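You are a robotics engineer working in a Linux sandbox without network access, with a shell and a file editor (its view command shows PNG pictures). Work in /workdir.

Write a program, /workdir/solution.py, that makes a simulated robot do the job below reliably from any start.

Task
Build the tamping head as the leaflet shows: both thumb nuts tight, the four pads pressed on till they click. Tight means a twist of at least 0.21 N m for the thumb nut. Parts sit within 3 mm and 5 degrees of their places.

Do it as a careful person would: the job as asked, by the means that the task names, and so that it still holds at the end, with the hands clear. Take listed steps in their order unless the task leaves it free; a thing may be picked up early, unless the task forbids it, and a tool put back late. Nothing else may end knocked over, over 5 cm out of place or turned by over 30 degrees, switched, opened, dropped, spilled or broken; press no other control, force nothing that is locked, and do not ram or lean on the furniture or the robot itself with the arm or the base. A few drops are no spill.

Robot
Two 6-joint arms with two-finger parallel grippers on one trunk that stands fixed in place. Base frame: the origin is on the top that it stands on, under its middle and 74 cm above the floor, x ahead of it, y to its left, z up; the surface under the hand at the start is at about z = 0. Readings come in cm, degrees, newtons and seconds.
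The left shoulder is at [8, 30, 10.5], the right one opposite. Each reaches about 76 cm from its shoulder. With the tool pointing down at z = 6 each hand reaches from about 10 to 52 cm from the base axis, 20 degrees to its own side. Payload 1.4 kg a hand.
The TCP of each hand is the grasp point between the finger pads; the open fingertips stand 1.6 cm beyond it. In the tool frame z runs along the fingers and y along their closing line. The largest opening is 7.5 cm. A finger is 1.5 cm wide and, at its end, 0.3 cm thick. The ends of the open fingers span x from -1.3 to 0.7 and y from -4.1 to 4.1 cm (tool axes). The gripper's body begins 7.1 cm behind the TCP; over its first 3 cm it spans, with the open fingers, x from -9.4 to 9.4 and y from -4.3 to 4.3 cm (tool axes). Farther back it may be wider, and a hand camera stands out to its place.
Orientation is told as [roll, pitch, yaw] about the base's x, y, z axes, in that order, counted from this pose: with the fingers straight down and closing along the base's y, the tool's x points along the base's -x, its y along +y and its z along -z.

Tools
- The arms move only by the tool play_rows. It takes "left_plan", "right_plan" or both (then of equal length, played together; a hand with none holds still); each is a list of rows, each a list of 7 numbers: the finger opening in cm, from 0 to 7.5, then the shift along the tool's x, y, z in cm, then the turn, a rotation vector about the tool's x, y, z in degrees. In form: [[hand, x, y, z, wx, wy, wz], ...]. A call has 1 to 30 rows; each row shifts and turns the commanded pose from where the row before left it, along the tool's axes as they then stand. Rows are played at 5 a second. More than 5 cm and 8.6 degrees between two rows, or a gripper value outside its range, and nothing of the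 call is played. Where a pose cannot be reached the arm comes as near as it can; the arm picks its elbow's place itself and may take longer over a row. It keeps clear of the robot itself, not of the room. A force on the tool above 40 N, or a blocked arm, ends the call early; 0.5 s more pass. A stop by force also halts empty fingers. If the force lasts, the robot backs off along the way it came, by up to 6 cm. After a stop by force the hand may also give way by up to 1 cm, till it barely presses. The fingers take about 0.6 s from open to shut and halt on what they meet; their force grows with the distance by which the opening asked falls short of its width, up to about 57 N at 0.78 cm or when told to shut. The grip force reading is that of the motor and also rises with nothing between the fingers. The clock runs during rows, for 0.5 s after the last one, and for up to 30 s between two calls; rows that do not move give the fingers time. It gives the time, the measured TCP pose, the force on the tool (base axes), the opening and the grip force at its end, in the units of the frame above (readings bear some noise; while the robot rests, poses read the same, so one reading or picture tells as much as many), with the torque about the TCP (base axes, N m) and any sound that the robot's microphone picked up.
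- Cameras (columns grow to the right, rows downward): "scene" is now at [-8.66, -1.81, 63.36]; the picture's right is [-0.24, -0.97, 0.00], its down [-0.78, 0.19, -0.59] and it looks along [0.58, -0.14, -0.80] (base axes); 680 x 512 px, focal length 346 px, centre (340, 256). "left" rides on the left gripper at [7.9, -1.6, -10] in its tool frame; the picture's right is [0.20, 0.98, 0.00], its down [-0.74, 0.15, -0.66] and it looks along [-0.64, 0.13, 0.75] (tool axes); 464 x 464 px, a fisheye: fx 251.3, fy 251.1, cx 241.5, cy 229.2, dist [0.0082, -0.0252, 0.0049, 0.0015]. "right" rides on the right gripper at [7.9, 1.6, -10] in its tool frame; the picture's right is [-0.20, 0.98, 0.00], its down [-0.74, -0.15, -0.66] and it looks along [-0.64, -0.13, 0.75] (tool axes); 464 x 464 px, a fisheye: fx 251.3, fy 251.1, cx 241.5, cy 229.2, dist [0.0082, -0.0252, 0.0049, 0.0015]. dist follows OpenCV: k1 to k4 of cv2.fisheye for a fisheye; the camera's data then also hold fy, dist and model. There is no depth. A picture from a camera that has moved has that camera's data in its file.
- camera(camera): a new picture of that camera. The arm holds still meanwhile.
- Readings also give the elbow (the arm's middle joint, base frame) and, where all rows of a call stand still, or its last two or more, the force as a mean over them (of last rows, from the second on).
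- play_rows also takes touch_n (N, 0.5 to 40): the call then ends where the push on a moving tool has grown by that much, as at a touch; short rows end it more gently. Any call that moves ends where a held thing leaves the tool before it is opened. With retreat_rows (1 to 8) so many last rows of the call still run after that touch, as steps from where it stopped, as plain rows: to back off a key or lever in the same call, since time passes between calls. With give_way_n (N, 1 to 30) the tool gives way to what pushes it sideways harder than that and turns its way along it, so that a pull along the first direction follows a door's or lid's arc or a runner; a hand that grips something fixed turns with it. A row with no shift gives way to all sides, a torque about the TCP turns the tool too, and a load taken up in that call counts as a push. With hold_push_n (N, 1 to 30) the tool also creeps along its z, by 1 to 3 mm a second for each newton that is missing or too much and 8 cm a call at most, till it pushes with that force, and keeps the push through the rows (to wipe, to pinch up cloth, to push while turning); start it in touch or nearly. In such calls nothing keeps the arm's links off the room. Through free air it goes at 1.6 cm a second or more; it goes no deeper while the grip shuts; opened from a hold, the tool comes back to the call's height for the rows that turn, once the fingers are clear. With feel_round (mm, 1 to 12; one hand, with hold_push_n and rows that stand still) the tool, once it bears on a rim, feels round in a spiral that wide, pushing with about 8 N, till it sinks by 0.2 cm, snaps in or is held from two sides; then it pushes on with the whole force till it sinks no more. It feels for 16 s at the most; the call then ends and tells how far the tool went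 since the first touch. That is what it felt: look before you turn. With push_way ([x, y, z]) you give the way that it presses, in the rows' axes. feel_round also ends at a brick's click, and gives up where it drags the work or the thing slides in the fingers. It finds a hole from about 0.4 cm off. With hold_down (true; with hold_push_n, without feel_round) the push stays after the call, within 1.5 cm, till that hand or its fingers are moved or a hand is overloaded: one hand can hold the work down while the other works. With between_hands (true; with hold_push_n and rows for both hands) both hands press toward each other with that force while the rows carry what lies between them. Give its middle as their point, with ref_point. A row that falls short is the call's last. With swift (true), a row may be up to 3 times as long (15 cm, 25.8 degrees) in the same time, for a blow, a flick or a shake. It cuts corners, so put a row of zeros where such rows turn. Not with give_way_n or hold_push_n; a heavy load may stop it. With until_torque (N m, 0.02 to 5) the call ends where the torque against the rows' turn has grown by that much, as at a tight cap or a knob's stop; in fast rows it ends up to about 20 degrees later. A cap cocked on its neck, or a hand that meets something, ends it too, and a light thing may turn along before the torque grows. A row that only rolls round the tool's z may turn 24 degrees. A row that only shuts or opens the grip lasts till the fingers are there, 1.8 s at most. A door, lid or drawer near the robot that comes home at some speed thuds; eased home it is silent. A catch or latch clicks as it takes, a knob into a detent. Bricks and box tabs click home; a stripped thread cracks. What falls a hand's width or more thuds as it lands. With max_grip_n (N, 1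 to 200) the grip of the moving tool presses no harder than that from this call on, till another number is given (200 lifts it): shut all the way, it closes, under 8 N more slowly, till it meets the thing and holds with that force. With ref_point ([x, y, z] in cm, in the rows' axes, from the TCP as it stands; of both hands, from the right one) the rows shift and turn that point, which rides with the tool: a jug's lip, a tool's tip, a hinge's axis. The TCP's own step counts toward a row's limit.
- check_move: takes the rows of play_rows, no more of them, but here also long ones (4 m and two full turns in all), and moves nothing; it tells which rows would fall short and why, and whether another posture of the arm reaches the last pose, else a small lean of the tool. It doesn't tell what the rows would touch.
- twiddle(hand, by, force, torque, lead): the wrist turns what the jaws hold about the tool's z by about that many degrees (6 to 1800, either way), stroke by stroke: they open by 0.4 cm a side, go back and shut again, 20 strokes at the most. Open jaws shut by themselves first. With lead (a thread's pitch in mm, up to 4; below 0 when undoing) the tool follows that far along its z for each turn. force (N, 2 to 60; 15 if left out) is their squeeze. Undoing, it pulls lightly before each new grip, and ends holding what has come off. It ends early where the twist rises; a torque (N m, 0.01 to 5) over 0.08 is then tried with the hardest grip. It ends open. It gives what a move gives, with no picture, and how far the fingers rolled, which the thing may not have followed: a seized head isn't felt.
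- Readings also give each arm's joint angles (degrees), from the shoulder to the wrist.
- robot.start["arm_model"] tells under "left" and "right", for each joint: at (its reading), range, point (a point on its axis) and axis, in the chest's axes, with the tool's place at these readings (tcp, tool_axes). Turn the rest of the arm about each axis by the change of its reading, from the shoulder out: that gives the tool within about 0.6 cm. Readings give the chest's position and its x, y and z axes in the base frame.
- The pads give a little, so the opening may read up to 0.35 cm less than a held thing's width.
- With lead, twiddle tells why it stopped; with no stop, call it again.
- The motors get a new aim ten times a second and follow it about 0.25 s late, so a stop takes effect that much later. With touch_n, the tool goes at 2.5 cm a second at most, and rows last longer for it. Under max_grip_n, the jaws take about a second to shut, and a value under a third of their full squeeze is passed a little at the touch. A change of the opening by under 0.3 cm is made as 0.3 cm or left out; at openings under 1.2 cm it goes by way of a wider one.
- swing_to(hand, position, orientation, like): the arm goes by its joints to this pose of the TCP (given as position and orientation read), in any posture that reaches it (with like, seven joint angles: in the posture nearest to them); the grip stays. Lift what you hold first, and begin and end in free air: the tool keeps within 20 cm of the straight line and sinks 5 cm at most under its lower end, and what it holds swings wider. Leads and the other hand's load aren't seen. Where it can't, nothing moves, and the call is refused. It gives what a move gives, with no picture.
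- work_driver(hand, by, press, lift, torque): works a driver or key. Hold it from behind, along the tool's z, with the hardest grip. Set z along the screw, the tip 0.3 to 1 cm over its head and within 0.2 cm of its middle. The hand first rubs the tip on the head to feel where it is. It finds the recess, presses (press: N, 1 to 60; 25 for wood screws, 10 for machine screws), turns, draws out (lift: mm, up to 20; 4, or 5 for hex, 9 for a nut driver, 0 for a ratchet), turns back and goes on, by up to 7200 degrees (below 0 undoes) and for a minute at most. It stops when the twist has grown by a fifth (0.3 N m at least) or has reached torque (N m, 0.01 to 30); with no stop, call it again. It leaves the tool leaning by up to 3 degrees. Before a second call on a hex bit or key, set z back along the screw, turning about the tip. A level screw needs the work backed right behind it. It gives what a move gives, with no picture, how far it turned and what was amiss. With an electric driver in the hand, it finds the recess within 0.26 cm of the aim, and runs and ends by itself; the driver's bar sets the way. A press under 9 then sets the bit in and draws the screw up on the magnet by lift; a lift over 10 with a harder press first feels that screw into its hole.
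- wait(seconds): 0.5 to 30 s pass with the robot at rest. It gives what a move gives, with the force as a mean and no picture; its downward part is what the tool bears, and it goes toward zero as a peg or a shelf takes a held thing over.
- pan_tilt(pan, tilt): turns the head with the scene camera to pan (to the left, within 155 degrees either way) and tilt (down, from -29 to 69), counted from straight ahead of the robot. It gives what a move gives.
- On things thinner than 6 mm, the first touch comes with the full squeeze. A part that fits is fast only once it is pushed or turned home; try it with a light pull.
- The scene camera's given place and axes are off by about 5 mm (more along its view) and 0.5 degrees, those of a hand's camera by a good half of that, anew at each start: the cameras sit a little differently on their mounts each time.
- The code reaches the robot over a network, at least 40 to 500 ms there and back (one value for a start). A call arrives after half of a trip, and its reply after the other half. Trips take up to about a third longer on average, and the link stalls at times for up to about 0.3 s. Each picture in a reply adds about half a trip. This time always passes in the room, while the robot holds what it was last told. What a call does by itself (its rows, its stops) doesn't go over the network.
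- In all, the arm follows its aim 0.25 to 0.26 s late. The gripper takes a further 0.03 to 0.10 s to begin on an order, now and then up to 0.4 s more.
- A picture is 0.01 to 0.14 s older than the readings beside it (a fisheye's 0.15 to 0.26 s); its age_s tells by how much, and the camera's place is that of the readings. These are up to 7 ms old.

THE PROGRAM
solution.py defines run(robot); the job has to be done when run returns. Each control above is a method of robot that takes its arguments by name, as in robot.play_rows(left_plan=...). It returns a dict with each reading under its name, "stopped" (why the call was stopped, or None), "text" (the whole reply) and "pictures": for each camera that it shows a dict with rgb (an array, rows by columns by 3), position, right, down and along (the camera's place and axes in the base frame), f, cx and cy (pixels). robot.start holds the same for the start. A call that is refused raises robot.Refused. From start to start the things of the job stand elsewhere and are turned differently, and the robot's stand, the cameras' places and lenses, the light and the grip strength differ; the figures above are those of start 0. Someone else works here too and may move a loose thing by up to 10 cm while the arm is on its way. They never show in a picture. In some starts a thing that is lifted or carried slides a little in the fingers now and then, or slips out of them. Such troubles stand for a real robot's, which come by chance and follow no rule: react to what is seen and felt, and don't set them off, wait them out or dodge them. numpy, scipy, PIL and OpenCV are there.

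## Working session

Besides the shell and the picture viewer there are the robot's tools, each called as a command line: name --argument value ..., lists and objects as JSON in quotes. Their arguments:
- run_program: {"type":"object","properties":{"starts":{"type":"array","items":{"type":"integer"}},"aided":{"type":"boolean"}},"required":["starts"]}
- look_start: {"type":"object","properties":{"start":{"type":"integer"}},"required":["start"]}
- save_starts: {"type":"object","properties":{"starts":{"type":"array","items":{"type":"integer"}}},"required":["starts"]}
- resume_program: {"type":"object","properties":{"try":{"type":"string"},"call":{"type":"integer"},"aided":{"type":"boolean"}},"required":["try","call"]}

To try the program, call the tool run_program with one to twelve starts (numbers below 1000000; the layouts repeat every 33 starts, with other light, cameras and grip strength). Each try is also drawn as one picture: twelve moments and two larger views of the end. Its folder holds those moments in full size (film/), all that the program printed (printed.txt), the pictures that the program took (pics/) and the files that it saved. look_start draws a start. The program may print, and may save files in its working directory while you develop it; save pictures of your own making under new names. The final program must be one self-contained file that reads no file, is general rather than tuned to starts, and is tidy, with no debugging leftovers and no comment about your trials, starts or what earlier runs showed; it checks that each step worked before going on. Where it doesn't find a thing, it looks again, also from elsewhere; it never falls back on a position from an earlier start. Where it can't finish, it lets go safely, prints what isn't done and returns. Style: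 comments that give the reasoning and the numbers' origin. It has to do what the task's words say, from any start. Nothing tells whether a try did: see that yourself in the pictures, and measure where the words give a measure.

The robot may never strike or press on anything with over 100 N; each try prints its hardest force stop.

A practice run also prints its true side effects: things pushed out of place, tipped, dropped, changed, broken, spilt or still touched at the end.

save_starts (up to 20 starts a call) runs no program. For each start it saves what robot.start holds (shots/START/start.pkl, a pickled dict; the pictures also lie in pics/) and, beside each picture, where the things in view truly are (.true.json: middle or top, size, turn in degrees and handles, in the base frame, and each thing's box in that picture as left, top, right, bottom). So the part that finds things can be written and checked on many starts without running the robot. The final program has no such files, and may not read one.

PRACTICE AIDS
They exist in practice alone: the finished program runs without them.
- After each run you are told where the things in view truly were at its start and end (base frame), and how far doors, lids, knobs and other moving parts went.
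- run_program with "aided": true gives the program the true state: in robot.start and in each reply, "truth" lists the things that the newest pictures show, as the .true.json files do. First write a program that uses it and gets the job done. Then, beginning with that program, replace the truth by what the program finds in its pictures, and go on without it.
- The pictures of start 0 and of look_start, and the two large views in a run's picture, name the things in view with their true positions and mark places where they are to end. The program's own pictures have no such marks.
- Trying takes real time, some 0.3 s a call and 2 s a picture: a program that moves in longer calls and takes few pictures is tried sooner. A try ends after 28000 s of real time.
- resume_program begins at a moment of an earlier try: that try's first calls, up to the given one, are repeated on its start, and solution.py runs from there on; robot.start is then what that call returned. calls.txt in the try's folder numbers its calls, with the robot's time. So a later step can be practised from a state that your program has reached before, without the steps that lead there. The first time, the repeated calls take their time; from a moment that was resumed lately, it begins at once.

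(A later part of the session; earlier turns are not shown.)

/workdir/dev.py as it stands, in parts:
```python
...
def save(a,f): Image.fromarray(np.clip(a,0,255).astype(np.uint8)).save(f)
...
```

run_program --starts '[224,225,226,227,228,229,230,231,232,233,239,254]'

```text
start 224: the program ran to its end; ended at 2177 s after 931 calls; force stops 0; side effects: none; picture: runs/053_start224/film.png
truly, at the start (base frame, cm): air manifold middle [39.6, -16.9, 5.0], turned -106.0 degrees; cylinder barrel middle [17.0, -8.2, 2.5], turned 94.0 degrees; piston rod middle [7.7, -5.3, 3.8], turned -142.0 degrees; cylinder barrel middle [6.6, 9.2, 2.5], turned -42.0 degrees; piston rod middle [27.4, 12.8, 3.8], turned -135.0 degrees; cylinder barrel middle [43.4, 3.3, 2.5], turned -30.0 degrees; piston rod middle [29.1, -8.0, 3.8], turned 175.0 degrees; cylinder barrel middle [33.5, 13.0, 2.5], turned 122.0 degrees; piston rod middle [46.9, 30.2, 3.8], turned -138.0 degrees; guide plate middle [23.4, -7.0, 0.6], turned -92.0 degrees; tamping pad middle [12.1, -15.3, 1.3], turned -56.0 degrees; tamping pad middle [44.1, -38.2, 1.3], turned -31.0 degrees; tamping pad middle [58.6, -38.3, 1.3], turned -39.0 degrees; tamping pad middle [36.0, -49.1, 1.3], turned -179.0 degrees; thumb nut middle [16.0, -25.7, 0.9], turned 3.0 degrees; thumb nut middle [25.0, -46.6, 0.9], turned -148.0 degrees
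truly, at the end (base frame, cm): air manifold middle [39.6, -16.9, 5.0], turned -106.0 degrees; cylinder barrel middle [40.3, -14.1, 4.9], turned 58.0 degrees; piston rod middle [37.1, -25.6, 6.8], turned 110.0 degrees; cylinder barrel middle [37.1, -25.6, 4.9], turned -149.0 degrees; piston rod middle [40.3, -14.1, 6.8], turned -171.0 degrees; cylinder barrel middle [38.7, -19.8, 4.9], turned -21.0 degrees; piston rod middle [38.7, -19.8, 6.8], turned 159.0 degrees; cylinder barrel middle [41.9, -8.3, 4.9], turned 159.0 degrees; piston rod middle [41.9, -8.3, 6.8], turned 174.0 degrees; guide plate middle [39.5, -16.9, 8.0], turned -106.0 degrees; tamping pad middle [40.3, -14.1, 10.9], turned -54.0 degrees; tamping pad middle [38.7, -19.8, 10.9], turned -6.0 degrees; tamping pad middle [41.9, -8.3, 10.9], turned -4.0 degrees; thumb nut middle [35.9, -30.1, 9.4], turned -126.0 degrees
A step has failed, as a barrel does not go home.
The tamping head is built.

start 225: the program ran to its end; ended at 1570 s after 725 calls; force stops 0; side effects: none; picture: runs/053_start225/film.png
truly, at the start (base frame, cm): air manifold middle [32.9, -22.8, 5.0], turned -93.0 degrees; cylinder barrel middle [32.1, 2.0, 2.5], turned 110.0 degrees; piston rod middle [45.3, -9.0, 3.8], turned 106.0 degrees; cylinder barrel middle [16.7, -9.0, 2.5], turned 168.0 degrees; piston rod middle [23.8, 8.4, 3.8], turned 171.0 degrees; cylinder barrel middle [13.8, 0.3, 2.5], turned -64.0 degrees; piston rod middle [45.3, -23.2, 3.8], turned 39.0 degrees; cylinder barrel middle [42.1, -14.4, 2.5], turned -36.0 degrees; piston rod middle [22.5, 1.2, 3.8], turned -140.0 degrees; guide plate middle [23.3, -21.0, 0.6], turned -89.0 degrees; tamping pad middle [29.3, -43.7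, 1.3], turned 115.0 degrees; tamping pad middle [14.7, -44.0, 1.3], turned -111.0 degrees; tamping pad middle [39.1, -58.0, 1.3], turned 82.0 degrees; tamping pad middle [16.3, -26.1, 1.3], turned -171.0 degrees; thumb nut middle [38.7, -45.8, 0.9], turned -81.0 degrees; thumb nut middle [31.0, -51.7, 0.9], turned -77.0 degrees
truly, at the end (base frame, cm): air manifold middle [32.9, -22.8, 5.0], turned -93.0 degrees; cylinder barrel middle [32.7, -25.8, 4.9], turned 57.0 degrees; piston rod middle [33.3, -13.8, 6.8], turned 103.0 degrees; cylinder barrel middle [33.1, -19.8, 4.9], turned 135.0 degrees; cylinder barrel middle [32.4, -31.8, 4.9], turned -167.0 degrees; piston rod middle [32.7, -25.8, 6.8], turned 47.0 degrees; cylinder barrel middle [33.3, -13.8, 4.9], turned -11.0 degrees; piston rod middle [32.4, -31.8, 6.8], turned 158.0 degrees; guide plate middle [32.9, -22.8, 8.0], turned -93.0 degrees; tamping pad middle [33.0, -19.8, 10.9], turned -118.0 degrees; tamping pad middle [33.3, -13.8, 10.9], turned -43.0 degrees; tamping pad middle [32.7, -25.8, 10.9], turned 129.0 degrees; tamping pad middle [32.4, -31.8, 10.9], turned 76.0 degrees; thumb nut middle [33.6, -9.1, 9.4], turned -66.0 degrees; thumb nut middle [32.2, -36.5, 9.5], turned -57.0 degrees
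A step has failed, as a barrel rests otherwise than it seemed to.
A step has failed, as something is in the way of a piston rod.
The tamping head is built.

start 226: the program ran to its end; ended at 1666 s after 712 calls; force stops 0; side effects: none; picture: runs/053_start226/film.png
truly, at the start (base frame, cm): air manifold middle [31.5, -22.8, 5.0], turned -92.0 degrees; cylinder barrel middle [7.4, -6.6, 2.5], turned 144.0 degrees; piston rod middle [28.7, 25.2, 3.8], turned -10.0 degrees; cylinder barrel middle [41.5, -8.5, 2.5], turned 79.0 degrees; piston rod middle [30.3, -0.6, 3.8], turned 112.0 degrees; cylinder barrel middle [40.1, -17.8, 2.5], turned 63.0 degrees; piston rod middle [48.4, 3.1, 3.8], turned 120.0 degrees; cylinder barrel middle [26.4, 16.6, 2.5], turned 79.0 degrees; piston rod middle [12.7, 13.0, 3.8], turned 155.0 degrees; guide plate middle [23.0, -22.0, 0.6], turned -90.0 degrees; tamping pad middle [14.5, -25.5, 1.3], turned -168.0 degrees; tamping pad middle [31.0, -44.7, 1.3], turned -20.0 degrees; tamping pad middle [57.4, -47.6, 1.3], turned 62.0 degrees; thumb nut middle [42.6, -24.4, 0.9], turned 32.0 degrees; thumb nut middle [32.2, -58.0, 0.9], turned -32.0 degrees; piston holder middle [41.0, 7.0, 0.8], turned -90.0 degrees
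truly, at the end (base frame, cm): air manifold middle [31.5, -22.8, 5.0], turned -92.0 degrees; cylinder barrel middle [31.1, -31.8, 4.9], turned 82.0 degrees; cylinder barrel middle [31.6, -19.8, 4.9], turned 127.0 degrees; cylinder barrel middle [31.4, -25.8, 4.9], turned 60.0 degrees; piston rod middle [31.8, -13.8, 6.8], turned 89.0 degrees; cylinder barrel middle [31.8, -13.8, 4.9], turned 57.0 degrees; guide plate middle [31.4, -22.8, 8.0], turned -92.0 degrees; tamping pad middle [31.6, -19.8, 10.9], turned -119.0 degrees; tamping pad middle [31.8, -13.8, 10.9], turned -51.0 degrees; tamping pad middle [31.3, -25.8, 10.9], turned 28.0 degrees; tamping pad middle [31.1, -31.8, 10.9], turned 160.0 degrees; thumb nut middle [32.0, -9.1, 9.4], turned 24.0 degrees; thumb nut middle [31.0, -36.5, 9.5], turned -15.0 degrees
A step has failed, as the hand does not get down to a piston rod.
The tamping head is built.

start 227: the program ran to its end; ended at 1645 s after 707 calls; force stops 0; side effects: none; picture: runs/053_start227/film.png
truly, at the start (base frame, cm): air manifold middle [30.4, 6.1, 5.0], turned -91.0 degrees; cylinder barrel middle [39.2, 23.4, 2.5], turned -109.0 degrees; piston rod middle [27.7, 48.4, 3.8], turned -88.0 degrees; cylinder barrel middle [38.5, 14.7, 2.5], turned -171.0 degrees; piston rod middle [46.5, 51.4, 3.8], turned 99.0 degrees; cylinder barrel middle [40.8, 3.5, 2.5], turned -161.0 degrees; piston rod middle [34.0, 28.2, 3.8], turned 77.0 degrees; cylinder barrel middle [26.4, 53.9, 2.5], turned -119.0 degrees; piston rod middle [29.3, 43.2, 3.8], turned 36.0 degrees; guide plate middle [22.9, 9.4, 0.6], turned -90.0 degrees; tamping pad middle [40.6, -6.9, 1.3], turned 112.0 degrees; tamping pad middle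 [13.6, -9.3, 1.3], turned 2.0 degrees; tamping pad middle [27.8, -27.5, 1.3], turned 71.0 degrees; tamping pad middle [42.9, -14.8, 1.3], turned 163.0 degrees; thumb nut middle [7.9, 1.1, 0.9], turned -58.0 degrees; thumb nut middle [24.3, -15.8, 0.9], turned -54.0 degrees
truly, at the end (base frame, cm): air manifold middle [30.3, 6.1, 5.0], turned -91.0 degrees; cylinder barrel middle [30.2, 3.1, 4.9], turned -162.0 degrees; cylinder barrel middle [30.1, -2.9, 4.9], turned 137.0 degrees; cylinder barrel middle [30.4, 9.1, 4.9], turned -142.0 degrees; cylinder barrel middle [30.5, 15.1, 4.9], turned 99.0 degrees; guide plate middle [30.3, 6.1, 8.0], turned -91.0 degrees; tamping pad middle [30.3, 9.1, 10.9], turned 131.0 degrees; tamping pad middle [30.4, 15.1, 10.9], turned 14.0 degrees; tamping pad middle [30.1, -2.9, 10.9], turned 120.0 degrees; tamping pad middle [30.2, 3.1, 10.9], turned -158.0 degrees; thumb nut middle [30.6, 19.8, 9.4], turned -24.0 degrees; thumb nut middle [30.1, -7.6, 9.5], turned -38.0 degrees
A step has failed, as a pad rests otherwise than it seemed to.
The tamping head is built.

start 228: the program ran to its end; ended at 1760 s after 701 calls; force stops 0; side effects: none; picture: runs/053_start228/film.png
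truly, at the start (base frame, cm): air manifold middle [33.0, -5.2, 5.0], turned -84.0 degrees; cylinder barrel middle [25.6, 40.4, 2.5], turned -86.0 degrees; piston rod middle [31.9, 21.1, 3.8], turned -67.0 degrees; cylinder barrel middle [48.1, 1.1, 2.5], turned -154.0 degrees; piston rod middle [42.9, 1.9, 3.8], turned -88.0 degrees; cylinder barrel middle [32.7, 43.4, 2.5], turned -125.0 degrees; piston rod middle [13.9, 21.0, 3.8], turned -13.0 degrees; cylinder barrel middle [15.8, 12.6, 2.5], turned 16.0 degrees; piston rod middle [7.8, 7.6, 3.8], turned -161.0 degrees; guide plate middle [22.3, 0.5, 0.6], turned -89.0 degrees; tamping pad middle [10.5, -8.1, 1.3], turned 100.0 degrees; tamping pad middle [56.4, -35.8, 1.3], turned -70.0 degrees; tamping pad middle [36.1, -33.0, 1.3], turned -168.0 degrees; tamping pad middle [51.0, -25.5, 1.3], turned -39.0 degrees; thumb nut middle [48.3, -16.3, 0.9], turned -4.0 degrees; thumb nut middle [41.7, -8.9, 0.9], turned 120.0 degrees
truly, at the end (base frame, cm): air manifold middle [33.0, -5.2, 5.0], turned -84.0 degrees; cylinder barrel middle [32.0, 3.7, 4.9], turned 169.0 degrees; piston rod middle [32.0, 3.7, 6.8], turned -92.0 degrees; cylinder barrel middle [33.3, -8.2, 4.9], turned 142.0 degrees; piston rod middle [32.6, -2.2, 6.8], turned -103.0 degrees; cylinder barrel middle [32.7, -2.2, 4.9], turned 161.0 degrees; cylinder barrel middle [33.9, -14.2, 4.9], turned -9.0 degrees; guide plate middle [32.9, -5.2, 8.0], turned -84.0 degrees; tamping pad middle [32.0, 3.7, 10.9], turned 55.0 degrees; tamping pad middle [33.3, -8.2, 10.9], turned 46.0 degrees; tamping pad middle [32.6, -2.2, 10.9], turned -122.0 degrees; tamping pad middle [33.9, -14.2, 10.9], turned 8.0 degrees; thumb nut middle [34.3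, -18.9, 9.5], turned -10.0 degrees; thumb nut middle [31.6, 8.4, 9.4], turned 69.0 degrees
A step has failed, as a barrel rests otherwise than it seemed to.
The tamping head is built.

start 229: the program ran to its end; ended at 1674 s after 707 calls; force stops 0; side effects: none; picture: runs/053_start229/film.png
truly, at the start (base frame, cm): air manifold middle [34.1, 5.6, 5.0], turned -90.0 degrees; cylinder barrel middle [21.3, 50.1, 2.5], turned 78.0 degrees; piston rod middle [51.9, 46.6, 3.8], turned -130.0 degrees; cylinder barrel middle [25.7, 35.8, 2.5], turned -14.0 degrees; piston rod middle [41.4, 52.9, 3.8], turned 167.0 degrees; cylinder barrel middle [30.3, 41.8, 2.5], turned 121.0 degrees; piston rod middle [18.5, 4.5, 3.8], turned -132.0 degrees; cylinder barrel middle [50.5, 22.3, 2.5], turned 170.0 degrees; piston rod middle [19.7, 15.5, 3.8], turned 166.0 degrees; guide plate middle [26.4, 14.3, 0.6], turned 89.0 degrees; tamping pad middle [47.0, 12.7, 1.3], turned -134.0 degrees; tamping pad middle [30.1, -17.2, 1.3], turned -4.0 degrees; tamping pad middle [45.5, -5.6, 1.3], turned -44.0 degrees; tamping pad middle [36.3, -23.6, 1.3], turned 174.0 degrees; thumb nut middle [11.3, -1.9, 0.9], turned -89.0 degrees; thumb nut middle [44.8, -32.6, 0.9], turned 29.0 degrees
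truly, at the end (base frame, cm): air manifold middle [34.2, 5.6, 5.0], turned -90.0 degrees; cylinder barrel middle [34.2, 8.6, 4.9], turned -12.0 degrees; piston rod middle [34.0, -3.3, 6.8], turned 160.0 degrees; cylinder barrel middle [34.2, 2.6, 4.9], turned -95.0 degrees; piston rod middle [34.2, 14.6, 6.8], turned 117.0 degrees; cylinder barrel middle [34.1, -3.4, 4.9], turned 20.0 degrees; cylinder barrel middle [34.2, 14.6, 4.9], turned 110.0 degrees; guide plate middle [34.1, 5.6, 8.0], turned 90.0 degrees; tamping pad middle [34.1, 8.7, 10.9], turned -165.0 degrees; tamping pad middle [34.0, -3.3, 10.9], turned 7.0 degrees; tamping pad middle [34.1, 2.6, 10.9], turned -34.0 degrees; tamping pad middle [34.2, 14.6, 10.9], turned -126.0 degrees; thumb nut middle [34.3, 19.3, 9.4], turned -73.0 degrees; thumb nut middle [34.1, -8.1, 9.5], turned 67.0 degrees
A step has failed, as a barrel rests otherwise than it seemed to.
The tamping head is built.

start 230: the program ran to its end; ended at 1647 s after 747 calls; force stops 0; side effects: none; picture: runs/053_start230/film.png
truly, at the start (base frame, cm): air manifold middle [38.7, 0.1, 5.0], turned 58.0 degrees; cylinder barrel middle [31.7, 32.9, 2.5], turned 119.0 degrees; piston rod middle [51.8, 37.0, 3.8], turned -48.0 degrees; cylinder barrel middle [54.1, 31.5, 2.5], turned 168.0 degrees; piston rod middle [22.6, 13.1, 3.8], turned -12.0 degrees; cylinder barrel middle [13.8, 4.5, 2.5], turned 44.0 degrees; piston rod middle [45.7, 22.0, 3.8], turned -31.0 degrees; cylinder barrel middle [26.6, 19.5, 2.5], turned -57.0 degrees; piston rod middle [28.2, 26.3, 3.8], turned -177.0 degrees; guide plate middle [23.1, -8.5, 0.6], turned -90.0 degrees; tamping pad middle [14.9, -3.4, 1.3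], turned 63.0 degrees; tamping pad middle [13.7, -12.0, 1.3], turned -134.0 degrees; tamping pad middle [45.7, -21.2, 1.3], turned 95.0 degrees; tamping pad middle [36.5, -25.4, 1.3], turned -162.0 degrees; thumb nut middle [30.5, -22.1, 0.9], turned -17.0 degrees; thumb nut middle [45.4, -31.5, 0.9], turned 113.0 degrees
truly, at the end (base frame, cm): air manifold middle [38.7, 0.1, 5.0], turned 58.0 degrees; cylinder barrel middle [37.1, -2.5, 4.9], turned 47.0 degrees; piston rod middle [40.4, 2.6, 6.8], turned -89.0 degrees; cylinder barrel middle [33.9, -7.5, 4.9], turned 118.0 degrees; cylinder barrel middle [43.5, 7.7, 4.9], turned -168.0 degrees; piston rod middle [43.5, 7.7, 6.8], turned -53.0 degrees; cylinder barrel middle [40.3, 2.7, 4.9], turned -69.0 degrees; guide plate middle [38.8, 0.1, 8.0], turned -122.0 degrees; tamping pad middle [43.5, 7.7, 10.9], turned 21.0 degrees; tamping pad middle [37.1, -2.5, 10.9], turned 172.0 degrees; tamping pad middle [40.4, 2.6, 10.9], turned 122.0 degrees; tamping pad middle [33.9, -7.5, 10.9], turned -134.0 degrees; thumb nut middle [46.0, 11.7, 9.4], turned -8.0 degrees; thumb nut middle [31.4, -11.5, 9.5], turned 145.0 degrees
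The tamping head is built.

start 231: the program ran to its end; ended at 1721 s after 704 calls; force stops 0; side effects: none; picture: runs/053_start231/film.png
truly, at the start (base frame, cm): air manifold middle [32.7, -12.9, 5.0], turned -88.0 degrees; cylinder barrel middle [27.3, 13.0, 2.5], turned 71.0 degrees; piston rod middle [46.0, -6.0, 3.8], turned -93.0 degrees; cylinder barrel middle [24.7, 20.1, 2.5], turned -67.0 degrees; piston rod middle [59.8, 10.8, 3.8], turned -145.0 degrees; cylinder barrel middle [47.6, -0.9, 2.5], turned -129.0 degrees; piston rod middle [19.9, 14.7, 3.8], turned -167.0 degrees; cylinder barrel middle [54.3, 17.6, 2.5], turned -174.0 degrees; piston rod middle [47.6, 6.5, 3.8], turned -158.0 degrees; guide plate middle [19.9, -17.8, 0.6], turned -110.0 degrees; tamping pad middle [47.4, -44.7, 1.3], turned 23.0 degrees; tamping pad middle [34.1, -49.2, 1.3], turned -152.0 degrees; tamping pad middle [47.4, -20.1, 1.3], turned -72.0 degrees; tamping pad middle [24.1, -38.0, 1.3], turned 120.0 degrees; thumb nut middle [38.9, -32.8, 0.9], turned 21.0 degrees; thumb nut middle [43.2, -12.7, 0.9], turned 131.0 degrees
truly, at the end (base frame, cm): air manifold middle [32.8, -12.9, 5.0], turned -88.0 degrees; cylinder barrel middle [32.9, -15.9, 4.9], turned 34.0 degrees; piston rod middle [32.9, -15.9, 6.8], turned -91.0 degrees; cylinder barrel middle [32.5, -3.9, 4.9], turned -97.0 degrees; piston rod middle [32.6, -10.0, 6.8], turned -152.0 degrees; cylinder barrel middle [33.0, -21.9, 4.9], turned -117.0 degrees; cylinder barrel middle [32.7, -9.9, 4.9], turned 138.0 degrees; piston rod middle [32.5, -3.9, 6.8], turned -176.0 degrees; guide plate middle [32.8, -12.9, 8.0], turned -88.0 degrees; tamping pad middle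 [32.9, -15.9, 10.9], turned 75.0 degrees; tamping pad middle [32.5, -3.9, 10.9], turned -70.0 degrees; tamping pad middle [32.6, -10.0, 10.9], turned -31.0 degrees; tamping pad middle [33.0, -21.9, 10.9], turned -137.0 degrees; thumb nut middle [33.2, -26.6, 9.5], turned 31.0 degrees; thumb nut middle [32.4, 0.8, 9.4], turned 78.0 degrees
A step has failed, as the right hand cannot get there.
A step has failed, as the right hand cannot get there.
The tamping head is built.

start 232: the program ran to its end; ended at 1564 s after 713 calls; force stops 0; side effects: none; picture: runs/053_start232/film.png
truly, at the start (base frame, cm): air manifold middle [42.2, -21.4, 5.0], turned 69.0 degrees; cylinder barrel middle [30.8, 16.3, 2.5], turned 105.0 degrees; piston rod middle [23.1, 1.9, 3.8], turned 40.0 degrees; cylinder barrel middle [29.5, -2.6, 2.5], turned -141.0 degrees; piston rod middle [16.1, 8.1, 3.8], turned 131.0 degrees; cylinder barrel middle [59.7, 3.1, 2.5], turned 77.0 degrees; piston rod middle [32.6, 9.4, 3.8], turned -52.0 degrees; cylinder barrel middle [5.0, -7.3, 2.5], turned -25.0 degrees; piston rod middle [34.1, 2.6, 3.8], turned -90.0 degrees; guide plate middle [16.1, -16.1, 0.6], turned -4.0 degrees; tamping pad middle [21.3, -26.4, 1.3], turned 16.0 degrees; tamping pad middle [23.8, -52.9, 1.3], turned 45.0 degrees; tamping pad middle [46.2, -48.7, 1.3], turned 125.0 degrees; tamping pad middle [37.9, -51.6, 1.3], turned 18.0 degrees; thumb nut middle [27.9, -41.5, 0.9], turned 61.0 degrees; thumb nut middle [39.4, -43.1, 0.9], turned 146.0 degrees
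truly, at the end (base frame, cm): air manifold middle [42.2, -21.4, 5.0], turned 69.0 degrees; cylinder barrel middle [45.3, -13.0, 4.9], turned 74.0 degrees; piston rod middle [41.1, -24.2, 6.8], turned -20.0 degrees; cylinder barrel middle [41.1, -24.2, 4.9], turned 178.0 degrees; piston rod middle [45.3, -13.0, 6.8], turned 59.0 degrees; cylinder barrel middle [43.2, -18.6, 4.9], turned 117.0 degrees; piston rod middle [43.2, -18.6, 6.8], turned -93.0 degrees; cylinder barrel middle [39.0, -29.8, 4.9], turned 4.0 degrees; piston rod middle [39.0, -29.8, 6.8], turned -151.0 degrees; guide plate middle [42.2, -21.4, 8.0], turned 70.0 degrees; tamping pad middle [45.3, -13.0, 10.9], turned 76.0 degrees; tamping pad middle [41.1, -24.2, 10.9], turned 105.0 degrees; tamping pad middle [43.2, -18.6, 10.9], turned 175.0 degrees; tamping pad middle [39.0, -29.8, 10.9], turned 87.0 degrees; thumb nut middle [37.4, -34.2, 9.5], turned 80.0 degrees; thumb nut middle [47.0, -8.5, 9.4], turned 147.0 degrees
A step has failed, as the right hand cannot get there.
A step has failed, as a barrel is not where it was.
The tamping head is built.

start 233: the program ran to its end; ended at 1848 s after 807 calls; force stops 0; side effects: none; picture: runs/053_start233/film.png
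truly, at the start (base frame, cm): air manifold middle [33.4, -12.6, 5.0], turned -129.0 degrees; cylinder barrel middle [56.3, 19.4, 2.5], turned 37.0 degrees; piston rod middle [26.1, 18.8, 3.8], turned -126.0 degrees; cylinder barrel middle [22.5, 10.4, 2.5], turned 4.0 degrees; piston rod middle [33.2, 13.6, 3.8], turned 34.0 degrees; cylinder barrel middle [15.7, 13.3, 2.5], turned -171.0 degrees; piston rod middle [57.7, 3.1, 3.8], turned 26.0 degrees; cylinder barrel middle [48.0, 7.6, 2.5], turned -49.0 degrees; piston rod middle [34.5, 31.3, 3.8], turned -8.0 degrees; guide plate middle [12.8, -7.2, 0.6], turned 95.0 degrees; tamping pad middle [30.6, -35.7, 1.3], turned -81.0 degrees; tamping pad middle [41.6, -54.1, 1.3], turned 54.0 degrees; tamping pad middle [20.8, -38.8, 1.3], turned 0.0 degrees; tamping pad middle [23.7, -53.3, 1.3], turned 45.0 degrees; thumb nut middle [37.0, -35.0, 0.9], turned -9.0 degrees; thumb nut middle [35.0, -44.1, 0.9], turned 142.0 degrees
truly, at the end (base frame, cm): air manifold middle [33.4, -12.6, 5.0], turned -129.0 degrees; cylinder barrel middle [35.3, -10.3, 4.9], turned -43.0 degrees; piston rod middle [39.1, -5.7, 6.8], turned -156.0 degrees; cylinder barrel middle [31.5, -14.9, 4.9], turned -27.0 degrees; piston rod middle [31.5, -15.0, 6.8], turned 5.0 degrees; cylinder barrel middle [27.7, -19.6, 4.9], turned 162.0 degrees; piston rod middle [27.7, -19.6, 6.8], turned 8.0 degrees; cylinder barrel middle [39.1, -5.7, 4.9], turned -48.0 degrees; piston rod middle [35.3, -10.3, 6.8], turned -68.0 degrees; guide plate middle [33.4, -12.6, 8.0], turned 51.0 degrees; tamping pad middle [31.5, -15.0, 10.9], turned -40.0 degrees; tamping pad middle [35.3, -10.3, 10.9], turned 115.0 degrees; tamping pad middle [39.1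, -5.7, 10.9], turned 91.0 degrees; tamping pad middle [27.7, -19.6, 10.9], turned 105.0 degrees; thumb nut middle [24.7, -23.2, 9.5], turned 8.0 degrees; thumb nut middle [42.1, -2.0, 9.4], turned 78.0 degrees
A step has failed, as a barrel rests otherwise than it seemed to.
The tamping head is built.

start 239: the program ran to its end; ended at 1718 s after 770 calls; force stops 0; side effects: none; picture: runs/053_start239/film.png
truly, at the start (base frame, cm): air manifold middle [38.2, 14.6, 5.0], turned -134.0 degrees; cylinder barrel middle [37.0, -2.0, 2.5], turned -105.0 degrees; piston rod middle [52.2, 35.5, 3.8], turned -55.0 degrees; cylinder barrel middle [57.3, 46.6, 2.5], turned -20.0 degrees; piston rod middle [47.1, 11.6, 3.8], turned 86.0 degrees; cylinder barrel middle [43.5, 31.8, 2.5], turned 165.0 degrees; piston rod middle [56.8, 39.2, 3.8], turned 167.0 degrees; cylinder barrel middle [36.1, 43.2, 2.5], turned 65.0 degrees; piston rod middle [53.1, 12.7, 3.8], turned 137.0 degrees; guide plate middle [26.7, 19.5, 0.6], turned -148.0 degrees; tamping pad middle [19.7, -14.4, 1.3], turned 58.0 degrees; tamping pad middle [21.3, 0.0, 1.3], turned 37.0 degrees; tamping pad middle [7.0, -15.3, 1.3], turned -41.0 degrees; tamping pad middle [26.1, -21.0, 1.3], turned 178.0 degrees; thumb nut middle [25.4, -9.3, 0.9], turned 102.0 degrees; thumb nut middle [16.0, -7.7, 0.9], turned -137.0 degrees
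truly, at the end (base frame, cm): air manifold middle [38.2, 14.6, 5.0], turned -134.0 degrees; cylinder barrel middle [32.0, 8.1, 4.9], turned -88.0 degrees; cylinder barrel middle [44.3, 21.2, 4.9], turned -24.0 degrees; cylinder barrel middle [40.2, 16.8, 4.9], turned 140.0 degrees; cylinder barrel middle [36.1, 12.5, 4.9], turned 71.0 degrees; guide plate middle [38.1, 14.6, 8.0], turned -134.0 degrees; tamping pad middle [32.0, 8.1, 10.9], turned 65.0 degrees; tamping pad middle [36.1, 12.4, 10.9], turned 84.0 degrees; tamping pad middle [40.2, 16.8, 10.9], turned 106.0 degrees; tamping pad middle [44.3, 21.2, 10.9], turned -106.0 degrees; thumb nut middle [28.8, 4.7, 9.5], turned 116.0 degrees; thumb nut middle [47.6, 24.5, 9.4], turned -140.0 degrees
A step has failed, as something is in the way of a piston rod.
The tamping head is built.

start 254: the program ran to its end; ended at 1695 s after 707 calls; force stops 0; side effects: none; picture: runs/053_start254/film.png
truly, at the start (base frame, cm): air manifold middle [31.1, 6.6, 5.0], turned -136.0 degrees; cylinder barrel middle [46.8, 32.8, 2.5], turned 16.0 degrees; piston rod middle [47.2, 0.8, 3.8], turned 99.0 degrees; cylinder barrel middle [64.3, 38.1, 2.5], turned 179.0 degrees; piston rod middle [45.5, 8.2, 3.8], turned 40.0 degrees; cylinder barrel middle [56.9, 32.6, 2.5], turned 114.0 degrees; piston rod middle [65.3, 19.4, 3.8], turned -89.0 degrees; cylinder barrel middle [24.8, 28.0, 2.5], turned -168.0 degrees; piston rod middle [42.7, -2.6, 3.8], turned -25.0 degrees; guide plate middle [24.9, 14.6, 0.6], turned 43.0 degrees; tamping pad middle [-0.6, -17.5, 1.3], turned -170.0 degrees; tamping pad middle [9.1, 12.9, 1.3], turned 141.0 degrees; tamping pad middle [26.6, -10.7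, 1.3], turned -37.0 degrees; tamping pad middle [32.6, -5.4, 1.3], turned 7.0 degrees; thumb nut middle [12.5, -8.1, 0.9], turned 115.0 degrees; thumb nut middle [19.4, -13.6, 0.9], turned 163.0 degrees
truly, at the end (base frame, cm): air manifold middle [31.1, 6.6, 5.0], turned -135.0 degrees; cylinder barrel middle [28.9, 4.5, 4.9], turned -29.0 degrees; cylinder barrel middle [24.7, 0.3, 4.9], turned 53.0 degrees; cylinder barrel middle [37.4, 12.9, 4.9], turned 120.0 degrees; cylinder barrel middle [33.2, 8.7, 4.9], turned -163.0 degrees; guide plate middle [31.0, 6.6, 8.0], turned 45.0 degrees; tamping pad middle [33.2, 8.8, 10.9], turned -85.0 degrees; tamping pad middle [37.4, 12.9, 10.9], turned -95.0 degrees; tamping pad middle [28.9, 4.5, 10.9], turned -43.0 degrees; tamping pad middle [24.6, 0.3, 10.9], turned 21.0 degrees; thumb nut middle [40.8, 16.3, 9.4], turned 115.0 degrees; thumb nut middle [21.3, -3.0, 9.5], turned 165.0 degrees
The tamping head is built.
```

```bash
cd /workdir && cmp solution.py final_053.py && echo same && ls runs | tail -15 && ls runs/053_start224 runs/053_start224/film && ls runs/053_start224/pics | tail -8 && wc solution.py
```

```text
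same
052_start305
052_start320
052_start353
053_start224
053_start225
053_start226
053_start227
053_start228
053_start229
053_start230
053_start231
053_start232
053_start233
053_start239
053_start254
runs/053_start224:
calls.txt
film
film.png
pics
printed.txt
solution.py

runs/053_start224/film:
00_0s.png
01_41s.png
02_107s.png
03_190s.png
04_304s.png
05_474s.png
06_724s.png
07_898s.png
08_1109s.png
09_1371s.png
10_1781s.png
11_2177s.png
978_right.json
978_right.png
982_right.json
982_right.png
984_right.json
984_right.png
995_right.json
995_right.png
  2433  16068 125656 solution.py
```

```bash
cd /workdir && cat runs/053_start224/printed.txt | tail -60
```

```text
A step has failed, as a barrel does not go home.
The tamping head is built.
```

View /workdir/runs/053_start224/film.png

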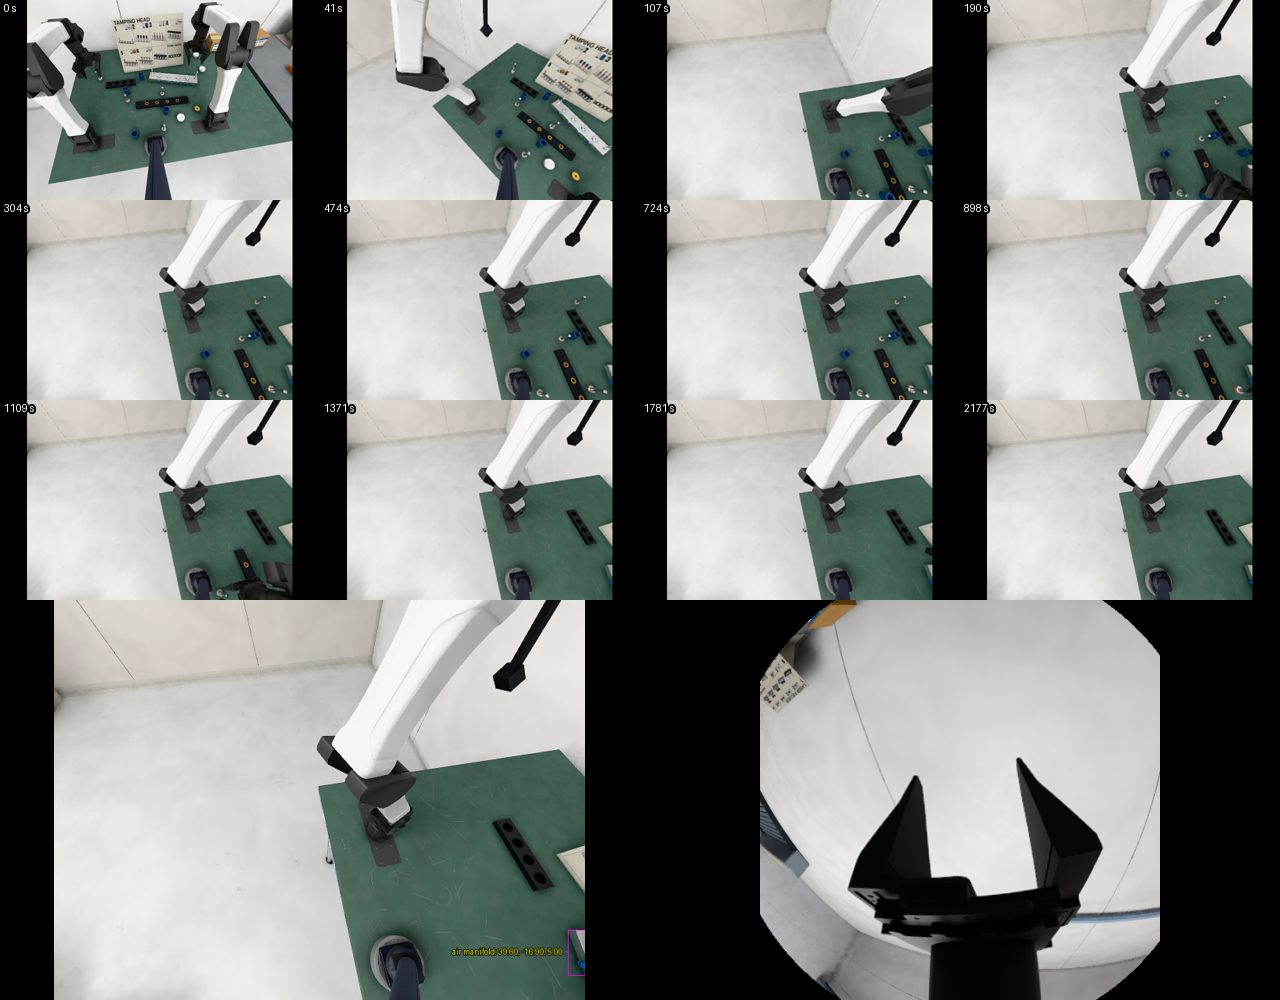

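```bash
cd /workdir && ls runs/053_start224/pics | sort -n | tail -14; tail -12 runs/053_start224/calls.txt | cut -c1-200; grep -n -i -E "truth|open\(|pickle|imwrite|debug|start [0-9]|TODO" solution.py | head
```

```text
970_right.json
970_right.png
973_right.json
973_right.png
975_right.json
975_right.png
978_right.json
978_right.png
982_right.json
982_right.png
984_right.json
984_right.png
995_right.json
995_right.png
920 2150.0 s play_rows
921 2151.9 s play_rows
922 2155.1 s play_rows
923 2157.9 s play_rows
924 2160.1 s play_rows
925 2162.2 s play_rows
926 2164.4 s play_rows
927 2165.8 s play_rows
928 2167.0 s play_rows
929 2169.3 s play_rows
930 2169.6 s camera
931 2176.6 s play_rows
```

```bash
cd /workdir && python3 -c "
from PIL import Image
a=[Image.open(f'runs/053_start224/pics/{n}_right.png').convert('RGB').resize((928,928),Image.LANCZOS) for n in (975,995)]
o=Image.new('RGB',(1856,928)); o.paste(a[0],(0,0)); o.paste(a[1],(928,0)); o.save('/workdir/check_224_end.png')"
```

```text
(no output)
```

View /workdir/check_224_end.png

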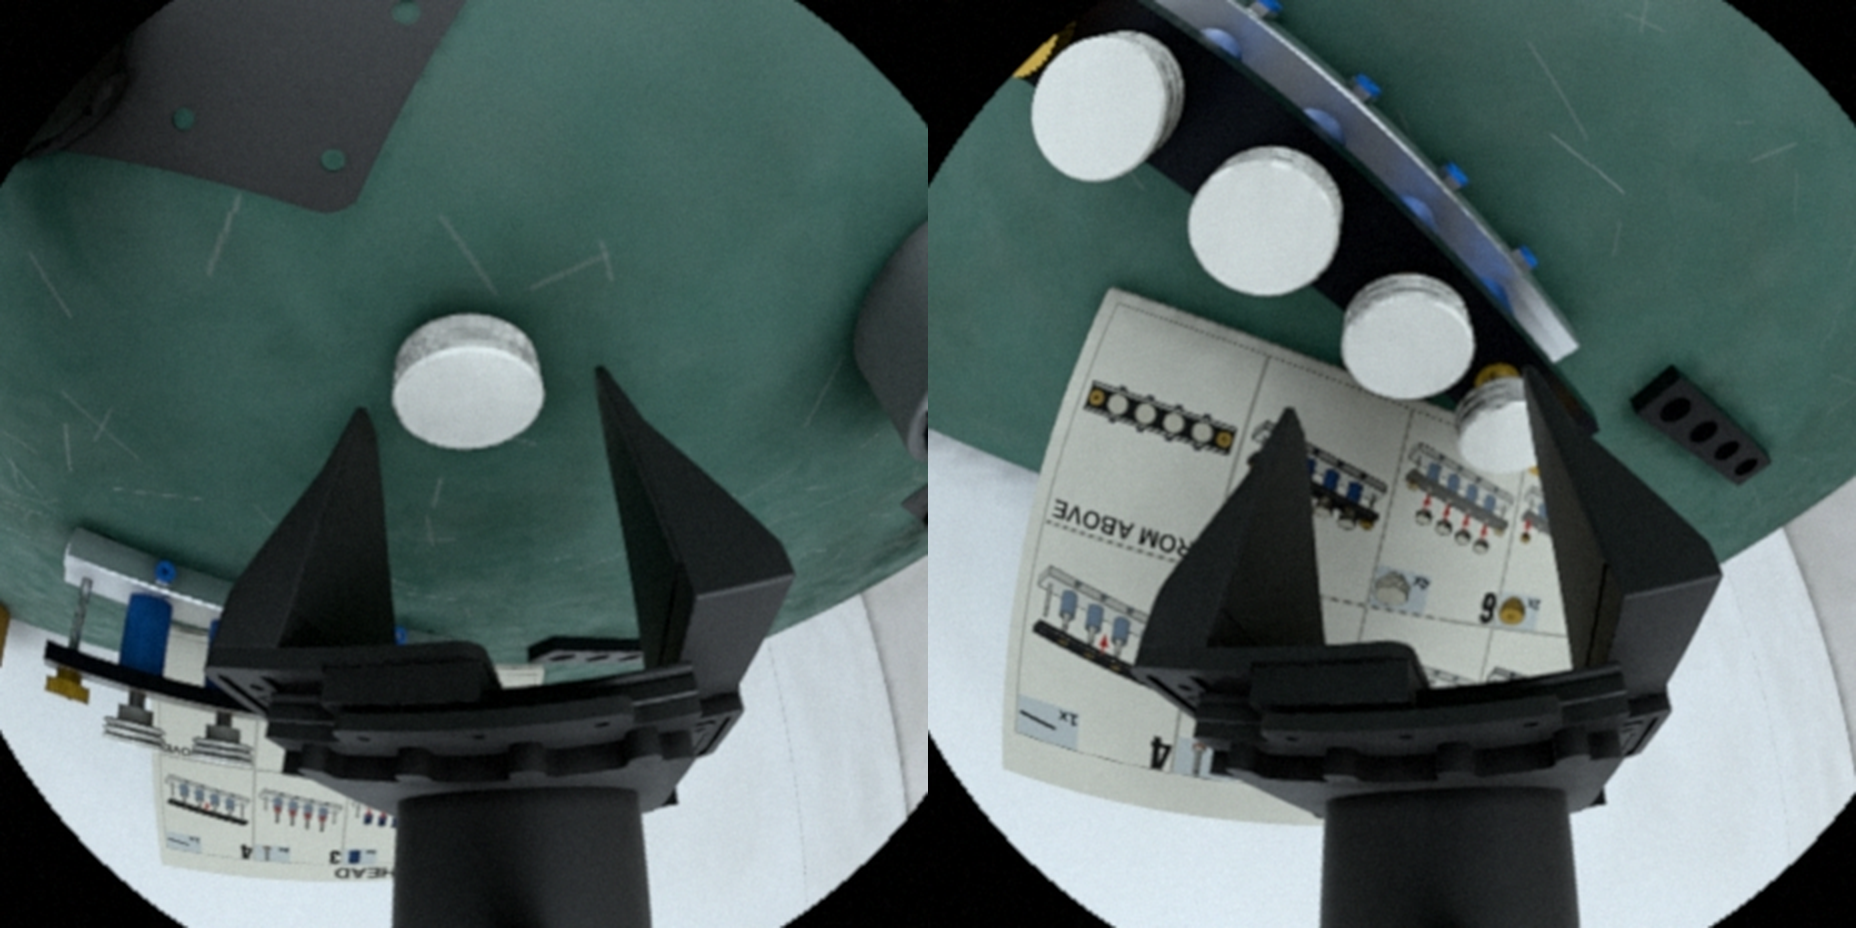

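```bash
cd /workdir && for d in runs/053_start*; do cmp -s $d/solution.py solution.py && s=same || s=DIFFERENT; echo "== $d ($s)"; cat $d/printed.txt; done; python3 -m py_compile solution.py && echo compiles
```

```text
== runs/053_start224 (same)
A step has failed, as a barrel does not go home.
The tamping head is built.
== runs/053_start225 (same)
A step has failed, as a barrel rests otherwise than it seemed to.
A step has failed, as something is in the way of a piston rod.
The tamping head is built.
== runs/053_start226 (same)
A step has failed, as the hand does not get down to a piston rod.
The tamping head is built.
== runs/053_start227 (same)
A step has failed, as a pad rests otherwise than it seemed to.
The tamping head is built.
== runs/053_start228 (same)
A step has failed, as a barrel rests otherwise than it seemed to.
The tamping head is built.
== runs/053_start229 (same)
A step has failed, as a barrel rests otherwise than it seemed to.
The tamping head is built.
== runs/053_start230 (same)
The tamping head is built.
== runs/053_start231 (same)
A step has failed, as the right hand cannot get there.
A step has failed, as the right hand cannot get there.
The tamping head is built.
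== runs/053_start232 (same)
A step has failed, as the right hand cannot get there.
A step has failed, as a barrel is not where it was.
The tamping head is built.
== runs/053_start233 (same)
A step has failed, as a barrel rests otherwise than it seemed to.
The tamping head is built.
== runs/053_start239 (same)
A step has failed, as something is in the way of a piston rod.
The tamping head is built.
== runs/053_start254 (same)
The tamping head is built.
compiles
```

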